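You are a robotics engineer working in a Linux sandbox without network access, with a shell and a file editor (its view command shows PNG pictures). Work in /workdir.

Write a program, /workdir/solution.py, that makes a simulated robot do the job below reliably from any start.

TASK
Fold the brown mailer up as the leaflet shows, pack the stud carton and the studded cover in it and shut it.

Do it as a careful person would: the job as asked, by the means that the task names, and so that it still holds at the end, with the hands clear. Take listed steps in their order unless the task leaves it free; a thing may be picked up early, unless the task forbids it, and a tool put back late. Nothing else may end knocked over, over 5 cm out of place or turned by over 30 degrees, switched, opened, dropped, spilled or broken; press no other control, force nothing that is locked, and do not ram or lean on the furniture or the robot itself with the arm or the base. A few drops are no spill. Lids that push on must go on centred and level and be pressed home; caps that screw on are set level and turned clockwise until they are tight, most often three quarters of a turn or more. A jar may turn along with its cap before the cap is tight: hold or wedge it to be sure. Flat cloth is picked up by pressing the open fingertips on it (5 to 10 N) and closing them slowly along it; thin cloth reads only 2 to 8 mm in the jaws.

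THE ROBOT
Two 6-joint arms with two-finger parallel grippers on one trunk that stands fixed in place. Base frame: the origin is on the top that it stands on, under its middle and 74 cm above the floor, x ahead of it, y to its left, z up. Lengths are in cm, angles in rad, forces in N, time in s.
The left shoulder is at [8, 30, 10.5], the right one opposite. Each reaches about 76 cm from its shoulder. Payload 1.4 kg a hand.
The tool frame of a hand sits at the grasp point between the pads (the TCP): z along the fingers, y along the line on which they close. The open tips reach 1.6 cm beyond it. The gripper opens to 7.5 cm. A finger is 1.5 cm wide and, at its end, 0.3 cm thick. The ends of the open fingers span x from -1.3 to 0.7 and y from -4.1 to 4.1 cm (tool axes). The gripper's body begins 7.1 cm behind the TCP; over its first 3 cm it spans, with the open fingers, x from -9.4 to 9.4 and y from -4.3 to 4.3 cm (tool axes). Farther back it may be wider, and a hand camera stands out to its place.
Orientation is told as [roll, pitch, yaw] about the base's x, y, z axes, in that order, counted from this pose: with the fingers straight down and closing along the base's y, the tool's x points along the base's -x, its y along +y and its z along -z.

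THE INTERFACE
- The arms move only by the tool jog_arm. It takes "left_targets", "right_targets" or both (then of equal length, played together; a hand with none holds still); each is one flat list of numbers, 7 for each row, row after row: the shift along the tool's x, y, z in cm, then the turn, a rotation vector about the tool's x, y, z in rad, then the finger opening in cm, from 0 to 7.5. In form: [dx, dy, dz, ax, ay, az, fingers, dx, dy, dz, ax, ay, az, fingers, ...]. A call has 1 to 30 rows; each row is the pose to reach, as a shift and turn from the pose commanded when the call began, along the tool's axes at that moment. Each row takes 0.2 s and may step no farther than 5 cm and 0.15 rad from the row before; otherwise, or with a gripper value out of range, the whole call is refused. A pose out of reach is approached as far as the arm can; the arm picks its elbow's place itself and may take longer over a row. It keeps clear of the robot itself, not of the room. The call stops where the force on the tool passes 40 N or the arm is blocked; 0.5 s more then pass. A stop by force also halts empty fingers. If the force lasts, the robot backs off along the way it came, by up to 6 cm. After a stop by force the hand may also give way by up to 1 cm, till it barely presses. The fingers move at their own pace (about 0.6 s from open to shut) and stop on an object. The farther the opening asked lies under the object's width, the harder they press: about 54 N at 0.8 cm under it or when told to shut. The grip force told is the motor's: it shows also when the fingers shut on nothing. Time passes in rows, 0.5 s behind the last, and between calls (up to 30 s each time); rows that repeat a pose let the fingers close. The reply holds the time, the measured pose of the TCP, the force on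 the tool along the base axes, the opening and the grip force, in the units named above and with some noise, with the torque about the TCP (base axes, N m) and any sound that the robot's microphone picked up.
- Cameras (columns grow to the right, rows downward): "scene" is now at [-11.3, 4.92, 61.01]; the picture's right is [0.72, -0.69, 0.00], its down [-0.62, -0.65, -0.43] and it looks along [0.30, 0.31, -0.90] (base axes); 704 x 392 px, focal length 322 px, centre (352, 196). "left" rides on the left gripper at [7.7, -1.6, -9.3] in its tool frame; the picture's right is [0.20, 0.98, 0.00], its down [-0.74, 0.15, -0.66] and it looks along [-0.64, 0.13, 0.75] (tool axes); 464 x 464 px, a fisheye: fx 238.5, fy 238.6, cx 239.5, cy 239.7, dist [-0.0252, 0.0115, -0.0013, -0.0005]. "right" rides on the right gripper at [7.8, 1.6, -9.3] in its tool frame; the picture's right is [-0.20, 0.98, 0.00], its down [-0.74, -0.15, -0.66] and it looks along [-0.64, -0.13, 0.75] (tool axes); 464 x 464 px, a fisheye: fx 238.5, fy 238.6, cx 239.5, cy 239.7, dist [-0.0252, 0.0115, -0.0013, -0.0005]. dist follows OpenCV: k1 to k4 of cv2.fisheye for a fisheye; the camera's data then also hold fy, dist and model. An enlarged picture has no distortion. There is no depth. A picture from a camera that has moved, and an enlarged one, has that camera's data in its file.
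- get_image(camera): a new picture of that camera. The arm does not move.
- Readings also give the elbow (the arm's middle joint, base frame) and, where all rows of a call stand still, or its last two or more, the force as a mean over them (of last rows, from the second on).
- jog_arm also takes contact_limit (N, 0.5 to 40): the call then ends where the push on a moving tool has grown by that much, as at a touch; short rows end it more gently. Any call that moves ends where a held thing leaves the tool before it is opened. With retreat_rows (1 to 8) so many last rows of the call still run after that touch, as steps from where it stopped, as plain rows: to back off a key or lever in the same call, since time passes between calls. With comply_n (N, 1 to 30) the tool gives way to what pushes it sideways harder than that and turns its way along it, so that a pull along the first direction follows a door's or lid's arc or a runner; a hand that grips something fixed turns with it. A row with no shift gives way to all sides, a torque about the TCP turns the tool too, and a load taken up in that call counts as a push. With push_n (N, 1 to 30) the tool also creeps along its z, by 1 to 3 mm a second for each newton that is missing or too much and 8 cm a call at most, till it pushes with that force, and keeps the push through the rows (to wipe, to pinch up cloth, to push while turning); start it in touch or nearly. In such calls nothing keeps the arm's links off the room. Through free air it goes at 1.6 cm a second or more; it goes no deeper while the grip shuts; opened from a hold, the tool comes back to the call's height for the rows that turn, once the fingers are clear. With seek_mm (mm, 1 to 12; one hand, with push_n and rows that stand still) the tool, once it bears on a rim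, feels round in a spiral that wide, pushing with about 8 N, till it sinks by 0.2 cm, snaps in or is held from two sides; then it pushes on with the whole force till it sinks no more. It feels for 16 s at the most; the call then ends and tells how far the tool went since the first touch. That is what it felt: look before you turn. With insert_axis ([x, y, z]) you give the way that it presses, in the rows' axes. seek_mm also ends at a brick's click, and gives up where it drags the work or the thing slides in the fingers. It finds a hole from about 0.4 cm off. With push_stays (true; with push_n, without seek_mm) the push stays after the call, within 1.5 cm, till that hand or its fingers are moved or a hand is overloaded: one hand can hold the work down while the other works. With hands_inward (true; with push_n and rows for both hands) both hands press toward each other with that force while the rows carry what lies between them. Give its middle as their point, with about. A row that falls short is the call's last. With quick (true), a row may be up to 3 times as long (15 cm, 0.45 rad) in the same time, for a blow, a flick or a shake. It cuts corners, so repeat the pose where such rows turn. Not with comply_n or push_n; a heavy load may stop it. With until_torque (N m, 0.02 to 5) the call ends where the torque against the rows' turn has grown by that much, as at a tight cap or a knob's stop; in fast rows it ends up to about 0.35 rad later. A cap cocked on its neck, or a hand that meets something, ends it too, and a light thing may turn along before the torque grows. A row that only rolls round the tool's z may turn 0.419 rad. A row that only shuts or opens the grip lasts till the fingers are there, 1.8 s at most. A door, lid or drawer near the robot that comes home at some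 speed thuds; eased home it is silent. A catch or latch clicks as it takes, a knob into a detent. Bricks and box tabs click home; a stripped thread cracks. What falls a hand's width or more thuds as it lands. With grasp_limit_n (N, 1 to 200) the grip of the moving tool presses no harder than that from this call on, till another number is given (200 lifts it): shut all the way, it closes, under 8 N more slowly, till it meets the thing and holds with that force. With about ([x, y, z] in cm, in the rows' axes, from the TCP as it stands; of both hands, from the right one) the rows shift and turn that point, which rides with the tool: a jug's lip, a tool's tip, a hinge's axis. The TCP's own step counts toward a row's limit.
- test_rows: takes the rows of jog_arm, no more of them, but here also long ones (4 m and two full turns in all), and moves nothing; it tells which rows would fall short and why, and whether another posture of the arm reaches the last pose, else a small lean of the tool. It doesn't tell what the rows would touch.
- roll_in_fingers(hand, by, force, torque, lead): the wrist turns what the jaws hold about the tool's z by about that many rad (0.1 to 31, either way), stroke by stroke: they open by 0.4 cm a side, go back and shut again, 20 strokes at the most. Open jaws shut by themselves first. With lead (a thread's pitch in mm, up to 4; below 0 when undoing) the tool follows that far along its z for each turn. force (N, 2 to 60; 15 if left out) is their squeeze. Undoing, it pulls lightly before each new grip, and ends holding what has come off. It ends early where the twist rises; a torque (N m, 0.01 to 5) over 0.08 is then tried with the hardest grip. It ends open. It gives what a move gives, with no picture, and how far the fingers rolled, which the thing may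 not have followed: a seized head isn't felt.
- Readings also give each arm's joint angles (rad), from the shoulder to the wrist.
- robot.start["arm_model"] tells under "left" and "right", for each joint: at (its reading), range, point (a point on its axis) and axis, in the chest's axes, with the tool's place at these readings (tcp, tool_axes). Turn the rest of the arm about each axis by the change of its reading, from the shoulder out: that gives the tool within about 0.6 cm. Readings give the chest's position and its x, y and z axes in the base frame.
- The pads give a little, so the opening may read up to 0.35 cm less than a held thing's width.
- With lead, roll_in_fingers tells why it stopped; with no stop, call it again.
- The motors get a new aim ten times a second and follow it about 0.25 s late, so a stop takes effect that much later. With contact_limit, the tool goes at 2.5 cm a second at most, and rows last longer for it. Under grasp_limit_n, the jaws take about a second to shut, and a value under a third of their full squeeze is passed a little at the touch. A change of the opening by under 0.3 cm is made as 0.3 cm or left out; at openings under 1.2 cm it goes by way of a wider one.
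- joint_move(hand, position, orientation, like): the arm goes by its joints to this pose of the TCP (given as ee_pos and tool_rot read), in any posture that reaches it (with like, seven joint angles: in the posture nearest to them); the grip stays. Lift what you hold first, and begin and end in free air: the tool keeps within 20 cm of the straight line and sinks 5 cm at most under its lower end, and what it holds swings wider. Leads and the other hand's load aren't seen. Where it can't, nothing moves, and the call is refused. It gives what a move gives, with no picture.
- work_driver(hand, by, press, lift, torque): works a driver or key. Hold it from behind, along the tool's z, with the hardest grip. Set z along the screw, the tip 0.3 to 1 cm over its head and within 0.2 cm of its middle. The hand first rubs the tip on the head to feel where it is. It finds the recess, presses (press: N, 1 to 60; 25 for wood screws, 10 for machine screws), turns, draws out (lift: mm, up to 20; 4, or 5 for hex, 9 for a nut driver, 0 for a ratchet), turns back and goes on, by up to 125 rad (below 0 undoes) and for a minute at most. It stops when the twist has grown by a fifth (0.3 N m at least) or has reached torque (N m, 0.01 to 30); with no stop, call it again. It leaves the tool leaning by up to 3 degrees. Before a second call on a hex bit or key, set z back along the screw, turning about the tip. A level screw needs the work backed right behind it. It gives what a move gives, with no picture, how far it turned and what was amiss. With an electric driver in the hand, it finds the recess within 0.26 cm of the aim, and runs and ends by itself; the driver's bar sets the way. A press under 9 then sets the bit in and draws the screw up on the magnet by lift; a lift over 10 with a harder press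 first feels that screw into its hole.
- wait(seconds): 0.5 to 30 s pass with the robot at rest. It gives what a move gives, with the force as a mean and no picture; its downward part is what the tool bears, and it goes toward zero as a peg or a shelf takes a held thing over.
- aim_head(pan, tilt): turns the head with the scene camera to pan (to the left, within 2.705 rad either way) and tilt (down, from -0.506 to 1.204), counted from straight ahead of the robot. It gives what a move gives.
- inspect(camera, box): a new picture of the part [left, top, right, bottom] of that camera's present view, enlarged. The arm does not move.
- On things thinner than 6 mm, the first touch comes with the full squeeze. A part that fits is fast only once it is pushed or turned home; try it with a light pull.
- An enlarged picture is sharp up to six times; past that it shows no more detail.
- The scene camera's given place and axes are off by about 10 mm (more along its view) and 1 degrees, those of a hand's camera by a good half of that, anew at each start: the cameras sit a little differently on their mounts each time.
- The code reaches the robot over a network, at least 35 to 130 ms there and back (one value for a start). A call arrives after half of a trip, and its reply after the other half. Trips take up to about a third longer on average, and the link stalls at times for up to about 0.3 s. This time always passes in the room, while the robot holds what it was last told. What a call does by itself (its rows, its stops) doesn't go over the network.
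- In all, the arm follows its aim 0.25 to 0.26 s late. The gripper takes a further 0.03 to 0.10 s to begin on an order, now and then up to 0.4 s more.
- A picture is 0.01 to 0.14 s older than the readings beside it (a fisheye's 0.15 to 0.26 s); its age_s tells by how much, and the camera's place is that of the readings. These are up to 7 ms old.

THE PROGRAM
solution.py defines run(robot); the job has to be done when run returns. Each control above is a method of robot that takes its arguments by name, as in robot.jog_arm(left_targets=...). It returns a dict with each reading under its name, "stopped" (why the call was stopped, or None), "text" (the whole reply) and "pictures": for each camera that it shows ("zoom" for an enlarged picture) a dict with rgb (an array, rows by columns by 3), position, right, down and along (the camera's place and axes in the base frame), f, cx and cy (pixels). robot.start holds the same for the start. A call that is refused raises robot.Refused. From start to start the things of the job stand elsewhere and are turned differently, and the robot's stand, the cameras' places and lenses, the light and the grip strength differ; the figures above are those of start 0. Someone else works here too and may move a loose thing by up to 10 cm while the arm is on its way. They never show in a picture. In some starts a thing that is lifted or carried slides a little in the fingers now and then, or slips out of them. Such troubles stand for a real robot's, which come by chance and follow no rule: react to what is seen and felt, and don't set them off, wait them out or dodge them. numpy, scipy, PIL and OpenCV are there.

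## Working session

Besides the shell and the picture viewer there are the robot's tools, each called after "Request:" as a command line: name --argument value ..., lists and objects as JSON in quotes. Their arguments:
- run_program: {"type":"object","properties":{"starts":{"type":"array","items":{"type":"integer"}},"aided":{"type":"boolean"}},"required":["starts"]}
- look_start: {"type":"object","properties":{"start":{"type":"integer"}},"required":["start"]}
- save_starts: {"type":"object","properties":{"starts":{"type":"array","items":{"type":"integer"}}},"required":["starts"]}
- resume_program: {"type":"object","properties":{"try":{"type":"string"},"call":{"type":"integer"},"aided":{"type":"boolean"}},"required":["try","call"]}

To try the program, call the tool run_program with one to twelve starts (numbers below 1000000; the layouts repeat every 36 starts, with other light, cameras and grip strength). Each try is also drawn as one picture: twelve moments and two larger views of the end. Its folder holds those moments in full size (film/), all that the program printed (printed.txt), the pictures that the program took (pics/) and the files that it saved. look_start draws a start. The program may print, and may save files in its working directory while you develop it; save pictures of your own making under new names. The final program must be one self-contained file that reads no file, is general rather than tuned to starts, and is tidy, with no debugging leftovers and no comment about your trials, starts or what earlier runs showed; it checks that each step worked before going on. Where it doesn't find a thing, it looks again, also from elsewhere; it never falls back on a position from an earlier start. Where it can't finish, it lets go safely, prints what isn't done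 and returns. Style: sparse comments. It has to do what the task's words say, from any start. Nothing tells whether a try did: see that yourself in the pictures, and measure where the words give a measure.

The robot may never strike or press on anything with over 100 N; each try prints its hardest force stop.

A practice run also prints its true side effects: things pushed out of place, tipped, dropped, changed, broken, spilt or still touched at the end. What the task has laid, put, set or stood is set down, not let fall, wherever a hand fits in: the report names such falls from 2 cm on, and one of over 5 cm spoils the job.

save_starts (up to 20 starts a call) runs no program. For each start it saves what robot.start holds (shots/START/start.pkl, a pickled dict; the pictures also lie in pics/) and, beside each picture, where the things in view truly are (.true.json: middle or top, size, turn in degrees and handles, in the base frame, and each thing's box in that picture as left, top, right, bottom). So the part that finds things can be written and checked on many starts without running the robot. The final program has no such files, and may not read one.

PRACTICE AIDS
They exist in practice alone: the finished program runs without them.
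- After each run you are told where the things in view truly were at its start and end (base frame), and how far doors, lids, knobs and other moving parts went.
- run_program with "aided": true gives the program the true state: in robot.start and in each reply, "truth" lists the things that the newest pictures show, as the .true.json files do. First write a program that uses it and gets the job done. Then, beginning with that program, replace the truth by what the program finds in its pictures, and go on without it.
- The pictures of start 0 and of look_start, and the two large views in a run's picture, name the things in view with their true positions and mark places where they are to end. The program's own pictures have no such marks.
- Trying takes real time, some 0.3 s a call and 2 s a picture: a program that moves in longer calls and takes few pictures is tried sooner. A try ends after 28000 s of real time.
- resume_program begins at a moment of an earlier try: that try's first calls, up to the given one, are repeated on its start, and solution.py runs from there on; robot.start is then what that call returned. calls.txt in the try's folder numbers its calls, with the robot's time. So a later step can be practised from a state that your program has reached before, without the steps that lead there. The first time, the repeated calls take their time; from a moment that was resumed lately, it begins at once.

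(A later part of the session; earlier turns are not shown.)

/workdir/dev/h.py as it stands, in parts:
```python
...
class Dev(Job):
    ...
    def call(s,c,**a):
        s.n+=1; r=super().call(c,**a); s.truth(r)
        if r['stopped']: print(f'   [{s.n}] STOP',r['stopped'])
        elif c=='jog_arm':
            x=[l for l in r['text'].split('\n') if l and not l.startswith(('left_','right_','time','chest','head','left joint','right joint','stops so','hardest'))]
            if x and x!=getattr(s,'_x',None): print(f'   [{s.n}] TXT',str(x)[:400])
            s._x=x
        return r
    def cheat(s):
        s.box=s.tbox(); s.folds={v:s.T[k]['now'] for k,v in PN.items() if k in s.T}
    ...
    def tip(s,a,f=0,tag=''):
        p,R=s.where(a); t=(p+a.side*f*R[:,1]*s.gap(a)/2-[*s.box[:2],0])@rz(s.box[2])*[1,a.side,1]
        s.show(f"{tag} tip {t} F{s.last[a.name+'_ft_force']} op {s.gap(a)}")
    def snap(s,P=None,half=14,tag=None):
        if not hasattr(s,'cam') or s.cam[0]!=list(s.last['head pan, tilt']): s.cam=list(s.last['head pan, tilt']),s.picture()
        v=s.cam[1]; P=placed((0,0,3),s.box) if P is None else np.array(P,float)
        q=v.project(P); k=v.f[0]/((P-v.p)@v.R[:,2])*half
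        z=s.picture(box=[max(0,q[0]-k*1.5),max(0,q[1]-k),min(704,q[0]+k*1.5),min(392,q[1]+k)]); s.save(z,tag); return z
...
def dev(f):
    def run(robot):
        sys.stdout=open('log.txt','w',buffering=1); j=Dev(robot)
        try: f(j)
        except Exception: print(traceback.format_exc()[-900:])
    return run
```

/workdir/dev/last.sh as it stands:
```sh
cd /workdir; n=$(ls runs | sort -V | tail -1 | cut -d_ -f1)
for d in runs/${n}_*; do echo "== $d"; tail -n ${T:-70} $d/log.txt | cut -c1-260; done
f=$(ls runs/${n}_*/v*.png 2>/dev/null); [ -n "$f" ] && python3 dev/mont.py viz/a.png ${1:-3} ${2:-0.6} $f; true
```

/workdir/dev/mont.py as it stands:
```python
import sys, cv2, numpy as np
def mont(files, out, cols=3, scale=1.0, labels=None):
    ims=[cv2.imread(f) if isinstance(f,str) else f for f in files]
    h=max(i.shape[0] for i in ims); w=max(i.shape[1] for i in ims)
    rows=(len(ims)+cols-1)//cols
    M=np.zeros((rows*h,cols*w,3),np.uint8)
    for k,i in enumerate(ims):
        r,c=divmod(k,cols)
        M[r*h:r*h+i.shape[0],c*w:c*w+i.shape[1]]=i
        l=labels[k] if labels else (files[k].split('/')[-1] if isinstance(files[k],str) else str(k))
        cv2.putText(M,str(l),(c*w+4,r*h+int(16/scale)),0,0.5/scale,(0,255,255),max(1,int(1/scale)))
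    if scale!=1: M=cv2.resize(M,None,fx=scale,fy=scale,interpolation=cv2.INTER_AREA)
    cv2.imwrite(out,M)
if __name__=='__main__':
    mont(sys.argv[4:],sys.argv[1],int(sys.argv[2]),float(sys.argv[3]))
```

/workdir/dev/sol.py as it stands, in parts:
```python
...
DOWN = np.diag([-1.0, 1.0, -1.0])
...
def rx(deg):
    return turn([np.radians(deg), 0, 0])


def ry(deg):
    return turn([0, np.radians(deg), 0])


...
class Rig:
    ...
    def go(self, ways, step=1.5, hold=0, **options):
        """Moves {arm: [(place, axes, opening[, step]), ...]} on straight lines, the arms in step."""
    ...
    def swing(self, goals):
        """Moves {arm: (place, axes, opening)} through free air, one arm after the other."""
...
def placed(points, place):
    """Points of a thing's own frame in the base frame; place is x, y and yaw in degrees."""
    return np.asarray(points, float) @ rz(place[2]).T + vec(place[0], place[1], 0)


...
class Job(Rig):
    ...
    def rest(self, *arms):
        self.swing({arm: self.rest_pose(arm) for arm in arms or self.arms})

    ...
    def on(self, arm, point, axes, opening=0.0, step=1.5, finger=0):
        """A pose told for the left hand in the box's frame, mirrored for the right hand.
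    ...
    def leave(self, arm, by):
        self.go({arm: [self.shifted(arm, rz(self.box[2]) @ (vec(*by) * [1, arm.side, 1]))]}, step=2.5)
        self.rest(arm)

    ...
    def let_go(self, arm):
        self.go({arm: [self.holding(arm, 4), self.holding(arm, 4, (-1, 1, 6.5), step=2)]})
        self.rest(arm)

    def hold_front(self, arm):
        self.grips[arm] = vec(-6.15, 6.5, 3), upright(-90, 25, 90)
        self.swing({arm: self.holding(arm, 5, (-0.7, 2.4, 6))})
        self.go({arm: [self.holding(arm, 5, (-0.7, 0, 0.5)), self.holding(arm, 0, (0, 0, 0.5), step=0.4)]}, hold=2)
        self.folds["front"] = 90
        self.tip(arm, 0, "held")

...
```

```bash
cd /workdir; sh dev/last.sh 3 1
```

```text
== runs/048_start13
[241]  box [ 27.5  -7.9 -13. ]  FW=83 BW=90 lFE=90 rFE=84 lBE=90 rBE=77 lOW=90 lWT=69 lIW=109
[244] 3 tip [-1.08 10.43  2.74] F[0.6, 1.4, -0.9] op 1.01 box [ 27.5  -7.9 -13. ]  FW=83 BW=90 lFE=90 rFE=84 lBE=90 rBE=77 lOW=90 lWT=69 lIW=109
       [89.9, 69.4, 109.1] 4.0
[245] down tip [-0.35 10.07  1.49] F[-2.3, 2.7, 7.7] op 1.01 box [ 27.8  -8.4 -12. ]  FW=83 BW=90 lFE=90 rFE=84 lBE=90 rBE=77 lOW=90 lWT=69 lIW=109
       [89.9, 69.4, 109.2] 5.2
[246] open tip [-0.83 10.39  2.88] F[0.3, 0.0, -2.5] op 2.52 box [ 27.8  -8.3 -12. ]  FW=83 BW=90 lFE=90 rFE=84 lBE=90 rBE=77 lOW=90 lWT=69 lIW=109
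       [89.9, 69.4, 109.2] 0.1
[247] 6 tip [-0.89 10.33  3.08] F[0.6, 0.4, 0.3] op 0.91 box [ 27.8  -8.1 -12. ]  FW=83 BW=90 lFE=90 rFE=84 lBE=90 rBE=77 lOW=90 lWT=70 lIW=110
       [90.0, 69.6, 110.4] 4.0
[248] down tip [-0.1  10.07  1.67] F[-2.7, 1.4, 8.6] op 0.94 box [ 28.4  -8.5 -12. ]  FW=84 BW=85 lFE=90 rFE=84 lBE=90 rBE=77 lOW=90 lWT=79 lIW=101
       [89.7, 79.3, 101.0] 5.5
[249] open tip [-0.78 10.42  2.96] F[-0.5, 0.0, -1.9] op 2.54 box [ 28.4  -8.5 -11. ]  FW=84 BW=85 lFE=90 rFE=84 lBE=90 rBE=77 lOW=90 lWT=79 lIW=100
       [89.6, 78.8, 100.4] 0.1
[250] 10 tip [-0.83 10.32  3.04] F[-0.1, 0.8, -0.5] op 0.89 box [ 28.4  -8.3 -12. ]  FW=84 BW=85 lFE=90 rFE=84 lBE=90 rBE=77 lOW=90 lWT=79 lIW=101
       [89.7, 79.0, 101.4] 34.3
[251] down tip [0.26 9.66 2.81] F[-2.0, 2.9, 14.8] op 0.89 box [ 29.1  -9.2 -13. ] tilt 1 FW=84 BW=85 lFE=90 rFE=84 lBE=90 rBE=77 lOW=90 lWT=79 lIW=101
       [89.7, 79.0, 101.3] 34.0
[252] open tip [-1.03 10.47  2.79] F[0.2, -1.1, -1.1] op 2.47 box [ 29.2  -9.  -12. ]  FW=84 BW=85 lFE=90 rFE=84 lBE=90 rBE=77 lOW=90 lWT=78 lIW=101
       [89.6, 78.5, 100.7] 0.0
[254] 5 tip [-0.33  9.76  6.35] F[0.4, 0.2, 7.7] op 0.0 box [ 29.6  -9.7 -13. ]  FW=84 BW=84 lFE=90 rFE=84 lBE=90 rBE=77 lOW=90 lWT=78 lIW=101
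       [89.6, 78.5, 100.7] 43.8
[255] 3.5 tip [0.44 9.17 6.22] F[-2.6, 0.1, 14.6] op 0.0 box [ 30.2 -10.5 -14. ]  FW=84 BW=84 lFE=90 rFE=84 lBE=90 rBE=77 lOW=90 lWT=78 lIW=101
       [89.6, 78.5, 100.6] 43.8
[256] off tip [-0.76 10.38  8.94] F[-0.6, -0.2, -2.2] op 0.0 box [ 30.2 -10.3 -13. ]  FW=84 BW=84 lFE=90 rFE=84 lBE=90 rBE=77 lOW=90 lWT=79 lIW=101
       [89.6, 78.6, 100.6] 44.0
```

View /workdir/viz/a.png

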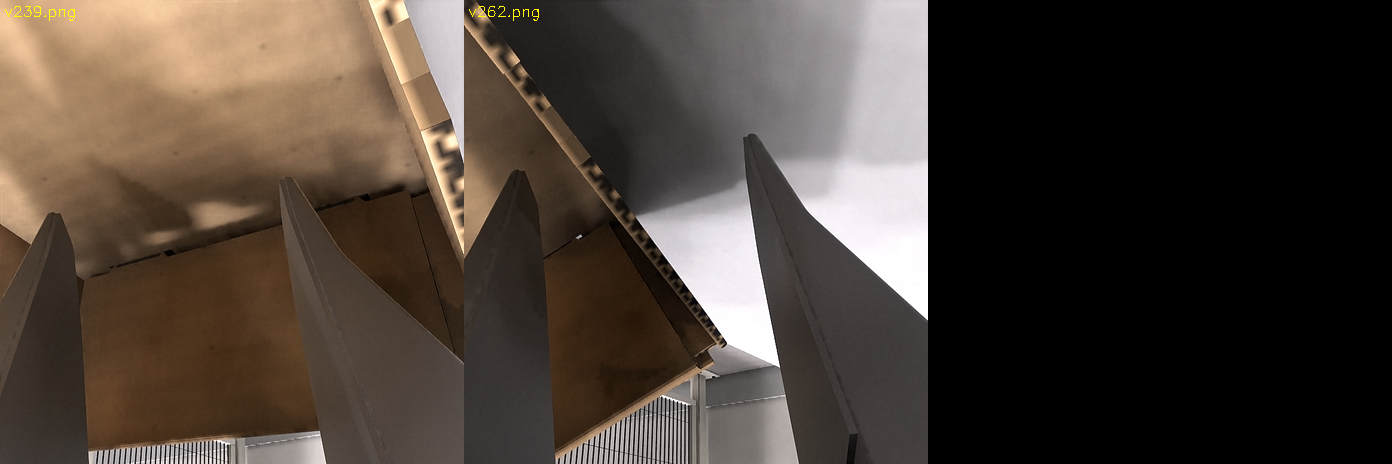

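```bash
cd /workdir; cat > solution.py <<'E'
import sys; sys.path.insert(0,'/workdir/dev')
from h import *
def main(j):
    L,R=j.arms; hand=L; j.cheat()
    def at(y, z, opening=0.0, step=0.2, back=33):
        return j.on(hand, (-0.5, y, z), ry(-back) @ DOWN, opening, step)
    def t(tag):
        j.tip(L,0,tag); print('      ',[j.T[k]['now'] for k in('lOW','lWT','lIW')],j.last['left_finger_force'],[k for k in j.last if 'soun' in k or 'hear' in k])
    j.hold_front(R)
    j.swing({L:at(10.5,9,4)}); j.go({L:[at(10.5,3,4,1)]})
    for f in (6,7.5,4):
        j.go({hand: [at(10.5, 3, 0,1)]}, hold=8, grasp_limit_n=f); t(f)
        j.go({hand: [at(10.5, 0, 0)]}, hold=2); t('down')
        j.go({hand: [at(10.5, 3, 2.5,1)]}, hold=2); t('open')
    j.let_go(R); t('free')
    j.go({hand: [at(10.5, 9, 2.5,1)]}); j.rest(L); j.call('wait',seconds=15); t('end'); j.snap(placed((0,8,3),j.box),half=6)
run=dev(main)
E
```

```text
(no output)
```

Request:
resume_program --try "045_start13" --call 234 --aided true

```text
start 13: the program ran to its end; ended at 631 s after 19 calls; force stops 0; side effects: none; picture: runs/049_start13/film.png
truly, at the start (base frame, cm): brown mailer middle [21.8, 1.4, 0.2], turned 79.0 degrees; stud carton middle [9.1, 60.9, 1.0], turned -2.0 degrees; brown mailer inside top [21.4, 1.5, 0.3], turned 79.0 degrees; studded cover middle [19.3, 36.6, 0.9], turned -129.0 degrees; brown mailer left front ear middle [28.2, -13.3, 0.2], turned to -0.0 degrees (shut 90.0, open 0.0); brown mailer left inner wall middle [17.9, -18.8, 0.2], turned to 0.0 degrees (shut 90.0, open 0.0); brown mailer left wall top middle [18.6, -15.6, 0.2], turned to 0.0 degrees (shut 90.0, open 0.0); brown mailer left outer wall middle [19.2, -12.2, 0.2],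 turned to 0.0 degrees (shut 90.0, open 0.0); brown mailer front wall middle [30.8, -0.3, 0.2], turned to 0.0 degrees (shut 90.0, open 0.0); brown mailer left back ear middle [10.4, -9.9, 0.2], turned to 0.0 degrees (shut 90.0, open 0.0); brown mailer right inner wall middle [25.6, 21.7, 0.2], turned to 0.0 degrees (shut 90.0, open 0.0); brown mailer back wall middle [12.7, 3.1, 0.2], turned to -0.0 degrees (shut 90.0, open 0.0); brown mailer right front ear middle [33.2, 12.7, 0.2], turned to -0.0 degrees (shut 90.0, open 0.0); brown mailer right wall top middle [25.0, 18.4, 0.2], turned to 0.0 degrees (shut 90.0, open 0.0)
truly, at the end (base frame, cm): brown mailer middle [27.5, -8.1, 0.2], turned -104.0 degrees; stud carton middle [9.1, 60.9, 1.0], turned -2.0 degrees; brown mailer inside top [27.9, -8.2, 0.3], turned -104.0 degrees; studded cover middle [19.3, 36.6, 0.9], turned -129.0 degrees; brown mailer right inner wall middle [22.6, -28.2, 0.3], turned to 0.1 degrees (shut 90.0, open 0.0); brown mailer right lid wing middle [34.6, -22.2, 11.7], turned to 0.4 degrees (shut 90.0, open 0.0); brown mailer right wall top middle [23.4, -24.9, 0.2], turned to 0.2 degrees (shut 90.0, open 0.0); brown mailer right back ear middle [29.3, -20.0, 3.8], turned to 77.4 degrees (shut 90.0, open 0.0); brown mailer right outer wall middle [24.2, -21.6, 0.2], turned to 0.5 degrees (shut 90.0, open 0.0); brown mailer right front ear middle [21.3, -17.7, 3.3], turned to 84.2 degrees (shut 90.0, open 0.0); brown mailer lid middle [37.4, -10.5, 11.6], turned to 0.2 degrees (shut 90.0, open 0.0); brown mailer tuck flap middle [40.1, -11.2, 19.8], turned to 0.0 degrees (shut 90.0, open 0.0); brown mailer back wall middle [34.5, -9.8, 3.0], turned to 70.6 degrees (shut 90.0, open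 0.0); brown mailer left wall top middle [31.5, 8.1, 1.9], turned to 80.2 degrees (shut 90.0, open 0.0); brown mailer front wall middle [21.2, -6.6, 3.2], turned to 83.9 degrees (shut 90.0, open 0.0); brown mailer left inner wall middle [30.8, 5.3, 1.5], turned to 100.9 degrees (shut 90.0, open 0.0)
truly, parts that move: brown mailer left front ear turns from 90 (shut) to 0 (open) degrees: -0 at the start, -0 to 89.7 on the way, 89.2 at the end; brown mailer left inner wall turns from 90 (shut) to 0 (open) degrees: 0 at the start, 0 to 102.4 on the way, 100.9 at the end; brown mailer left wall top turns from 90 (shut) to 0 (open) degrees: 0 at the start, 0 to 83.2 on the way, 80.2 at the end; brown mailer left outer wall turns from 90 (shut) to 0 (open) degrees: 0 at the start, 0 to 51.4 on the way, 13.5 at the end; brown mailer front wall turns from 90 (shut) to 0 (open) degrees: 0 at the start, 0 to 92.1 on the way, 83.9 at the end; brown mailer left back ear turns from 90 (shut) to 0 (open) degrees: 0 at the start, 0 to 0 on the way, 0 at the end; brown mailer right inner wall turns from 90 (shut) to 0 (open) degrees: 0 at the start, 0 to 0.1 on the way, 0.1 at the end; brown mailer back wall turns from 90 (shut) to 0 (open) degrees: -0 at the start, -0 to 90 on the way, 70.6 at the end
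```

```bash
cd /workdir; sh dev/last.sh 3 1
```

```text
== runs/049_start13
[236] held tip [-6.4   6.62  2.76] F[-1.3, -0.9, -0.8] op 0.22 box [ 27.1  -7.9 -13. ]  FW=91 BW=79 lFE=88 rFE=84 lBE=90 rBE=77 lOW=51 lWT=69 lIW=63
[239] 6 tip [ 0.19 12.23  4.28] F[-0.7, 3.2, 8.8] op 3.79 box [ 27.6  -8.3 -14. ]  FW=90 BW=85 lFE=84 rFE=84 lBE=90 rBE=77 lOW=23 lWT=70 lIW=55
       [23.0, 70.3, 54.6] 4.1 []
   [240] TIGHT arms 4.4 trunk 8.8
[240] down tip [-0.18 10.54  0.77] F[-0.1, -0.7, 4.9] op 0.74 box [ 27.6  -8.3 -14. ]  FW=90 BW=78 lFE=88 rFE=84 lBE=90 rBE=77 lOW=3 lWT=83 lIW=100
       [3.1, 83.2, 100.4] 1.1 []
[241] open tip [-0.78 10.32  2.85] F[0.2, 0.3, -1.5] op 2.47 box [ 27.7  -7.5 -13. ] tilt 2 FW=89 BW=73 lFE=89 rFE=84 lBE=90 rBE=77 lOW=12 lWT=78 lIW=102
       [12.3, 77.9, 102.4] 0.0 []
[242] 7.5 tip [-0.89 10.81  2.94] F[-0.3, -0.3, -0.8] op 0.24 box [ 27.6  -7.6 -13. ] tilt 1 FW=90 BW=72 lFE=90 rFE=84 lBE=90 rBE=77 lOW=13 lWT=78 lIW=102
       [13.2, 77.9, 102.1] 20.2 []
   [243] TIGHT arms 4.4 trunk 8.8
[243] down tip [-0.4  10.2   2.01] F[-3.4, 1.9, 14.5] op 0.24 box [ 27.4  -8.4 -15. ] tilt 1 FW=92 BW=72 lFE=89 rFE=84 lBE=90 rBE=77 lOW=13 lWT=78 lIW=102
       [13.2, 77.7, 101.9] 20.6 []
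[244] open tip [-0.67 10.38  2.77] F[0.1, -0.9, -2.6] op 2.5 box [ 27.5  -8.2 -14. ]  FW=91 BW=71 lFE=89 rFE=84 lBE=90 rBE=77 lOW=13 lWT=78 lIW=102
       [12.9, 78.1, 102.0] 0.1 []
[245] 4 tip [-0.64 10.36  2.97] F[0.2, 0.7, 0.3] op 0.29 box [ 27.5  -8.2 -14. ] tilt 1 FW=91 BW=71 lFE=89 rFE=84 lBE=90 rBE=77 lOW=13 lWT=78 lIW=102
       [12.7, 78.1, 101.9] 6.6 []
   [246] TIGHT arms 4.4 trunk 8.8
[246] down tip [-0.16 10.22  1.44] F[-1.5, 2.7, 8.7] op 0.29 box [ 27.5  -8.4 -15. ] tilt 1 FW=92 BW=71 lFE=89 rFE=84 lBE=90 rBE=77 lOW=13 lWT=78 lIW=102
       [12.9, 78.1, 102.0] 4.7 []
[247] open tip [-0.55 10.33  2.94] F[0.3, -0.2, -1.4] op 2.54 box [ 27.5  -8.2 -14. ] tilt 1 FW=91 BW=71 lFE=89 rFE=84 lBE=90 rBE=77 lOW=13 lWT=80 lIW=101
       [13.4, 80.2, 101.0] 0.0 []
   [248] TIGHT arms 3.4 trunk 8.8
[249] free tip [-0.5  10.28  3.01] F[-0.4, -0.4, -2.3] op 2.54 box [ 27.5  -8.1 -14. ]  FW=84 BW=71 lFE=89 rFE=84 lBE=90 rBE=77 lOW=14 lWT=80 lIW=101
       [13.5, 80.2, 100.9] 0.1 []
[252] end tip [-12.57  52.39  12.99] F[-1.8, -2.2, -1.7] op 7.44 box [ 27.5  -8.1 -14. ]  FW=84 BW=71 lFE=89 rFE=84 lBE=90 rBE=77 lOW=14 lWT=80 lIW=101
       [13.5, 80.2, 100.9] 0.1 []
```

```bash
cd /workdir; cat > solution.py <<'E'
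import sys; sys.path.insert(0,'/workdir/dev')
from h import *
def main(j):
    L,R=j.arms; hand=L
    def at(y, z, opening=0.0, step=0.2, back=36):
        return j.on(hand, (-0.8, y, z), ry(-back) @ DOWN, opening, step)
    def t(tag):
        j.tip(L,0,tag); print('      ',[j.T[k]['now'] for k in('lOW','lWT','lIW','FW','BW')],j.last['left_finger_force'],[k for k in j.last if 'soun' in k or 'hear' in k])
    j.cheat()
    j.go({hand: [at(10.3, 2.5, 0)]}, hold=2); t('full'); j.cheat()
    j.go({hand: [at(10.5, 2.5, 1.4),at(10.5, 3.2, 1.4)]}, hold=2); t('ease')
    j.go({hand: [at(10.5, 3.2, 0,1)]}, hold=8, grasp_limit_n=6); t(6)
    j.leave(R,(4,5,0)); j.cheat(); j.hold_front(R); t('front')
    for i in range(2):
        j.go({hand: [at(10.5, 0, 0)]}, hold=2); t('down')
        j.go({hand: [at(10.5,1.5,1.5),at(10.5, 3.2, 1.5)]}, hold=2); t('open')
        j.go({hand: [at(10.5, 3.2, 0,1)]}, hold=8, grasp_limit_n=6); t(6)
    j.let_go(R); t('free')
    j.go({hand: [at(10.5, 3, 4,1),at(10.5, 9, 4,1)]}); j.rest(L); j.call('wait',seconds=15); t('end'); j.snap(placed((0,8,3),j.box),half=6)
run=dev(main)
E
```

```text
(no output)
```

Request:
resume_program --try "045_start13" --call 227 --aided true

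```text
start 13: the program ran to its end; ended at 608 s after 19 calls; force stops 0; side effects: none; picture: runs/050_start13/film.png
truly, at the start (base frame, cm): brown mailer middle [21.8, 1.4, 0.2], turned 79.0 degrees; stud carton middle [9.1, 60.9, 1.0], turned -2.0 degrees; brown mailer inside top [21.4, 1.5, 0.3], turned 79.0 degrees; studded cover middle [19.3, 36.6, 0.9], turned -129.0 degrees; brown mailer left front ear middle [28.2, -13.3, 0.2], turned to -0.0 degrees (shut 90.0, open 0.0); brown mailer left inner wall middle [17.9, -18.8, 0.2], turned to 0.0 degrees (shut 90.0, open 0.0); brown mailer left wall top middle [18.6, -15.6, 0.2], turned to 0.0 degrees (shut 90.0, open 0.0); brown mailer left outer wall middle [19.2, -12.2, 0.2], turned to 0.0 degrees (shut 90.0, open 0.0); brown mailer front wall middle [30.8, -0.3, 0.2], turned to 0.0 degrees (shut 90.0, open 0.0); brown mailer left back ear middle [10.4, -9.9, 0.2], turned to 0.0 degrees (shut 90.0, open 0.0); brown mailer right inner wall middle [25.6, 21.7, 0.2], turned to 0.0 degrees (shut 90.0, open 0.0); brown mailer back wall middle [12.7, 3.1, 0.2], turned to -0.0 degrees (shut 90.0, open 0.0); brown mailer right front ear middle [33.2, 12.7, 0.2], turned to -0.0 degrees (shut 90.0, open 0.0); brown mailer right wall top middle [25.0, 18.4, 0.2], turned to 0.0 degrees (shut 90.0, open 0.0)
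truly, at the end (base frame, cm): brown mailer middle [27.8, -8.8, 0.2], turned -108.0 degrees; stud carton middle [9.1, 60.9, 1.0], turned -2.0 degrees; brown mailer inside top [28.2, -8.9, 0.3], turned -108.0 degrees; studded cover middle [19.3, 36.6, 0.9], turned -129.0 degrees; brown mailer right inner wall middle [21.4, -28.4, 0.2], turned to 0.1 degrees (shut 90.0, open 0.0); brown mailer right lid wing middle [30.3, -22.2, 12.4], turned to 0.4 degrees (shut 90.0, open 0.0); brown mailer right wall top middle [22.4, -25.3, 0.2], turned to 0.2 degrees (shut 90.0, open 0.0); brown mailer right back ear middle [27.8, -20.5, 3.2], turned to 77.4 degrees (shut 90.0, open 0.0); brown mailer right outer wall middle [23.5, -22.0, 0.2], turned to 0.4 degrees (shut 90.0, open 0.0); brown mailer right front ear middle [21.2, -18.0, 3.1], turned to 84.2 degrees (shut 90.0, open 0.0); brown mailer lid middle [34.0, -10.9, 12.2], turned to 0.2 degrees (shut 90.0, open 0.0); brown mailer tuck flap middle [34.3, -11.0, 20.9], turned to 0.0 degrees (shut 90.0, open 0.0); brown mailer back wall middle [33.7, -10.8, 3.2], turned to 87.9 degrees (shut 90.0, open 0.0); brown mailer front wall middle [21.9, -6.9, 3.2], turned to 90.1 degrees (shut 90.0, open 0.0)
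truly, parts that move: brown mailer left front ear turns from 90 (shut) to 0 (open) degrees: -0 at the start, -0 to 89.6 on the way, 89.5 at the end; brown mailer left inner wall turns from 90 (shut) to 0 (open) degrees: 0 at the start, 0 to 110.5 on the way, 97.9 at the end; brown mailer left wall top turns from 90 (shut) to 0 (open) degrees: 0 at the start, 0 to 95.6 on the way, 81.3 at the end; brown mailer left outer wall turns from 90 (shut) to 0 (open) degrees: 0 at the start, 0 to 90 on the way, 89.6 at the end; brown mailer front wall turns from 90 (shut) to 0 (open) degrees: 0 at the start, 0 to 90.1 on the way, 90.1 at the end; brown mailer left back ear turns from 90 (shut) to 0 (open) degrees: 0 at the start, 0 to 89.6 on the way, 89.5 at the end; brown mailer right inner wall turns from 90 (shut) to 0 (open) degrees: 0 at the start, 0 to 0.1 on the way, 0.1 at the end; brown mailer back wall turns from 90 (shut) to 0 (open) degrees: -0 at the start, -0 to 89.2 on the way, 87.9 at the end
```

```bash
cd /workdir; sh dev/last.sh 3 1 | sed 's/FW=.*//'
```

```text
== runs/050_start13
[228] full tip [-0.81 10.37  2.82] F[-1.4, 1.7, -1.2] op 0.86 box [ 27.4  -8.5 -16. ] tilt 1 
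       [90.0, 70.5, 109.5, 83.5, 89.2] 40.5 []
[229] ease tip [-0.87 10.55  3.29] F[-1.0, 1.8, -2.0] op 1.37 box [ 27.7  -8.5 -17. ] tilt 1 
       [89.4, 71.6, 102.1, 83.4, 89.0] 0.0 []
[230] 6 tip [-0.9  10.42  3.31] F[-1.3, -0.6, 1.0] op 0.98 box [ 27.7  -8.7 -17. ]  
       [89.9, 69.4, 108.8, 83.3, 88.7] 8.1 []
[234] held tip [-6.29  6.64  2.74] F[-3.5, -0.8, 0.5] op 0.22 box [ 27.6  -8.7 -18. ]  
[234] front tip [-1.47 10.56  3.35] F[-0.5, -0.5, 0.5] op 0.94 box [ 27.6  -8.7 -18. ]  
       [90.0, 69.5, 110.5, 90.1, 83.4] 5.1 []
   [235] TIGHT arms 4.9 trunk 9.2
   [235] TXT ['heard: click, click']
[235] down tip [-0.42 10.4   1.36] F[-2.4, 1.3, 9.2] op 0.94 box [ 27.8  -9.  -18. ]  
       [89.8, 80.9, 99.5, 90.1, 87.5] 4.9 ['heard']
[236] open tip [-0.75 10.53  3.04] F[-0.2, -0.1, -1.9] op 1.34 box [ 27.8  -8.9 -18. ]  
       [89.6, 80.6, 98.7, 90.1, 87.6] 0.1 ['heard']
[237] 6 tip [-0.8  10.5   3.06] F[-0.7, -0.1, -0.1] op 0.96 box [ 27.8  -8.9 -18. ]  
       [89.7, 80.8, 99.5, 90.1, 87.7] 4.3 ['heard']
   [238] TIGHT arms 4.9 trunk 9.6
[238] down tip [-0.17 10.3   1.36] F[-0.9, 2.0, 5.9] op 0.94 box [ 27.9  -9.  -18. ]  
       [89.7, 81.8, 98.6, 90.1, 87.7] 3.3 ['heard']
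[239] open tip [-0.76 10.57  3.05] F[-0.7, 0.3, -1.5] op 1.44 box [ 27.8  -8.9 -18. ]  
       [89.6, 81.4, 97.9, 90.1, 87.8] 0.0 ['heard']
[240] 6 tip [-0.82 10.56  3.09] F[0.2, 0.7, 0.0] op 0.91 box [ 27.8  -8.8 -18. ]  
       [89.9, 81.8, 98.6, 90.1, 87.8] 23.6 ['heard']
   [241] TIGHT arms 4.0 trunk 9.6
[242] free tip [-0.83 10.52  3.13] F[-1.1, 2.0, -0.9] op 0.91 box [ 27.8  -8.8 -18. ]  
       [89.7, 81.8, 98.6, 90.1, 87.8] 23.7 ['heard']
[245] end tip [-17.6   51.97  12.89] F[-1.5, -2.1, -2.4] op 7.49 box [ 27.8  -8.8 -18. ]  
       [89.6, 81.3, 97.9, 90.1, 87.9] 0.1 ['heard']
```

```bash
cd /workdir; cat > solution.py <<'E'
import sys; sys.path.insert(0,'/workdir/dev')
from h import *
def main(j):
    L,R=j.arms; hand=L
    def at(y, z, opening=0.0, step=0.2, back=36,lean=0):
        return j.on(hand, (-0.8, y, z), rx(-lean)@ry(-back) @ DOWN, opening, step)
    def t(tag):
        j.tip(L,0,tag); print('      ',[j.T[k]['now'] for k in('lOW','lWT','lIW','FW','BW')],j.last['left_finger_force'])
    j.cheat()
    j.go({hand: [at(10.3, 2.5, 0)]}, hold=2); t('full'); j.cheat()
    for f in (6,9,12):
        j.go({hand: [at(10.5, 2.5, 1.3),at(10.5, 4, 1.3,.5)]}, hold=1); t('ease')
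        j.go({hand: [at(10.5, 4, 0,1)]}, hold=6, grasp_limit_n=f); t(f)
        j.go({hand: [at(10.5, 0, 0)]}, hold=2); t('down')
    j.go({hand: [at(10.5, 2.5, 2.5,1)]}); t('open')
    j.leave(R,(4,5,0)); t('unpropped'); j.cheat(); j.hold_front(R); t('front')
    j.let_go(R); t('free')
run=dev(main)
E
```

```text
(no output)
```

Request:
resume_program --try "045_start13" --call 227 --aided true

```text
start 13: the program ran to its end; ended at 595 s after 17 calls; force stops 0; side effects: none; picture: runs/051_start13/film.png
truly, at the start (base frame, cm): brown mailer middle [21.8, 1.4, 0.2], turned 79.0 degrees; stud carton middle [9.1, 60.9, 1.0], turned -2.0 degrees; brown mailer inside top [21.4, 1.5, 0.3], turned 79.0 degrees; studded cover middle [19.3, 36.6, 0.9], turned -129.0 degrees; brown mailer left front ear middle [28.2, -13.3, 0.2], turned to -0.0 degrees (shut 90.0, open 0.0); brown mailer left inner wall middle [17.9, -18.8, 0.2], turned to 0.0 degrees (shut 90.0, open 0.0); brown mailer left wall top middle [18.6, -15.6, 0.2], turned to 0.0 degrees (shut 90.0, open 0.0); brown mailer left outer wall middle [19.2, -12.2, 0.2], turned to 0.0 degrees (shut 90.0, open 0.0); brown mailer front wall middle [30.8, -0.3, 0.2], turned to 0.0 degrees (shut 90.0, open 0.0); brown mailer left back ear middle [10.4, -9.9, 0.2], turned to 0.0 degrees (shut 90.0, open 0.0); brown mailer right inner wall middle [25.6, 21.7, 0.2], turned to 0.0 degrees (shut 90.0, open 0.0); brown mailer back wall middle [12.7, 3.1, 0.2], turned to -0.0 degrees (shut 90.0, open 0.0); brown mailer right front ear middle [33.2, 12.7, 0.2], turned to -0.0 degrees (shut 90.0, open 0.0); brown mailer right wall top middle [25.0, 18.4, 0.2], turned to 0.0 degrees (shut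 90.0, open 0.0)
truly, at the end (base frame, cm): brown mailer middle [27.7, -9.7, 0.2], turned -113.0 degrees; stud carton middle [9.1, 60.9, 1.0], turned -2.0 degrees; brown mailer inside top [28.1, -9.8, 0.3], turned -113.0 degrees; studded cover middle [19.3, 36.6, 0.9], turned -129.0 degrees; brown mailer left front ear middle [28.7, 1.3, 3.1], turned to 89.6 degrees (shut 90.0, open 0.0); brown mailer left outer wall middle [32.0, 0.3, 3.2], turned to 89.6 degrees (shut 90.0, open 0.0); brown mailer left inner wall middle [31.7, -0.4, 3.4], turned to 99.1 degrees (shut 90.0, open 0.0); brown mailer left wall top middle [31.9, 0.0, 6.3], turned to 80.2 degrees (shut 90.0, open 0.0); brown mailer front wall middle [22.1, -7.3, 3.2], turned to 90.5 degrees (shut 90.0, open 0.0); brown mailer left lid wing middle [37.9, -1.0, 12.4], turned to -0.3 degrees (shut 90.0, open 0.0); brown mailer back wall middle [33.3, -12.1, 3.2], turned to 91.1 degrees (shut 90.0, open 0.0); brown mailer lid middle [33.2, -12.0, 12.2], turned to 0.2 degrees (shut 90.0, open 0.0); brown mailer right front ear middle [20.4, -18.3, 3.1], turned to 84.2 degrees (shut 90.0, open 0.0); brown mailer tuck flap middle [33.0, -11.9, 20.9], turned to 0.0 degrees (shut 90.0, open 0.0); brown mailer right lid wing middle [28.5, -23.0, 12.4], turned to 0.4 degrees (shut 90.0, open 0.0); brown mailer right back ear middle [26.5, -21.2, 3.0], turned to 77.4 degrees (shut 90.0, open 0.0)
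truly, parts that move: brown mailer left front ear turns from 90 (shut) to 0 (open) degrees: -0 at the start, -0 to 89.6 on the way, 89.6 at the end; brown mailer left inner wall turns from 90 (shut) to 0 (open) degrees: 0 at the start, 0 to 111.2 on the way, 99.1 at the end; brown mailer left wall top turns from 90 (shut) to 0 (open) degrees: 0 at the start, 0 to 95.6 on the way, 80.2 at the end; brown mailer left outer wall turns from 90 (shut) to 0 (open) degrees: 0 at the start, 0 to 90 on the way, 89.6 at the end; brown mailer front wall turns from 90 (shut) to 0 (open) degrees: 0 at the start, 0 to 90.5 on the way, 90.5 at the end; brown mailer left back ear turns from 90 (shut) to 0 (open) degrees: 0 at the start, 0 to 89.6 on the way, 89.6 at the end; brown mailer right inner wall turns from 90 (shut) to 0 (open) degrees: 0 at the start, 0 to 0.1 on the way, 0.1 at the end; brown mailer back wall turns from 90 (shut) to 0 (open) degrees: -0 at the start, -0 to 91.3 on the way, 91.1 at the end
```

```bash
cd /workdir; sh dev/last.sh 3 1 | sed 's/FW=.*//'
```

```text
== runs/051_start13
[228] full tip [-0.79 10.34  2.94] F[-1.2, 1.3, -0.8] op 0.86 box [ 27.3  -8.5 -16. ] tilt 1 
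       [90.0, 70.5, 109.6, 83.6, 90.0] 40.7
[229] ease tip [-0.92 10.59  3.75] F[-0.7, 0.6, -2.5] op 1.27 box [ 27.6  -8.4 -17. ] tilt 3 
       [89.6, 70.6, 104.2, 83.4, 89.9] 0.9
[230] 6 tip [-0.92 10.59  3.75] F[-0.4, -1.5, -0.3] op 0.91 box [ 27.6  -8.7 -17. ]  
       [90.0, 68.8, 111.2, 83.3, 88.2] 7.2
   [231] TXT ['heard: click, click']
[231] down tip [ 0.1  10.18  2.27] F[-3.7, 4.2, 11.6] op 0.96 box [ 27.8  -9.1 -18. ]  
       [89.8, 80.2, 100.1, 87.7, 89.7] 9.3
[232] ease tip [-0.84 10.51  3.92] F[-0.5, 1.8, -2.5] op 1.25 box [ 27.7  -8.9 -17. ]  
       [89.6, 80.0, 99.2, 87.7, 89.7] 0.0
[233] 9 tip [-0.86 10.47  3.98] F[0.0, -1.7, -0.8] op 0.89 box [ 27.7  -8.8 -17. ]  
       [89.7, 80.2, 100.2, 87.8, 89.7] 33.1
[234] down tip [0.14 9.74 3.65] F[-6.4, 5.2, 19.7] op 0.91 box [ 28.1  -9.6 -20. ]  
       [89.7, 80.2, 100.2, 87.8, 90.1] 33.8
[235] ease tip [-0.85 10.51  3.82] F[-1.2, -0.9, -1.9] op 1.3 box [ 28.   -9.1 -20. ]  
       [89.6, 80.1, 99.1, 87.8, 90.2] 0.1
[236] 12 tip [-1.02 10.47  3.8 ] F[-0.6, -0.6, 0.4] op 0.91 box [ 28.   -9.1 -19. ]  
       [89.7, 80.4, 100.0, 87.8, 90.3] 24.4
[237] down tip [-0.06  9.63  3.54] F[-5.8, 4.7, 19.3] op 0.94 box [ 28.4 -10.  -21. ]  
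       [89.7, 80.4, 100.0, 87.9, 91.3] 25.4
[238] open tip [-0.77 10.6   2.57] F[-0.2, 0.7, -1.9] op 2.52 box [ 28.1  -9.8 -22. ]  
       [89.6, 80.2, 99.1, 87.9, 91.2] 0.1
[240] unpropped tip [-0.74 10.52  2.63] F[-0.1, 0.4, -1.7] op 2.52 box [ 28.   -9.7 -22. ]  
       [89.6, 80.2, 99.1, 87.9, 91.2] 0.1
[242] held tip [-6.33  6.73  2.7 ] F[-1.9, 0.1, -0.4] op 0.22 box [ 27.8  -9.7 -23. ]  
[242] front tip [-2.83 11.2   2.72] F[0.4, -0.5, -1.2] op 2.52 box [ 27.8  -9.7 -23. ]  
       [89.6, 80.2, 99.1, 90.5, 91.1] 0.0
   [243] TIGHT arms 4.0 trunk 9.0
[244] free tip [-2.83 11.2   2.72] F[-0.8, 0.9, -1.8] op 2.52 box [ 27.7  -9.7 -23. ]  
       [89.6, 80.2, 99.1, 90.5, 91.1] 0.0
```

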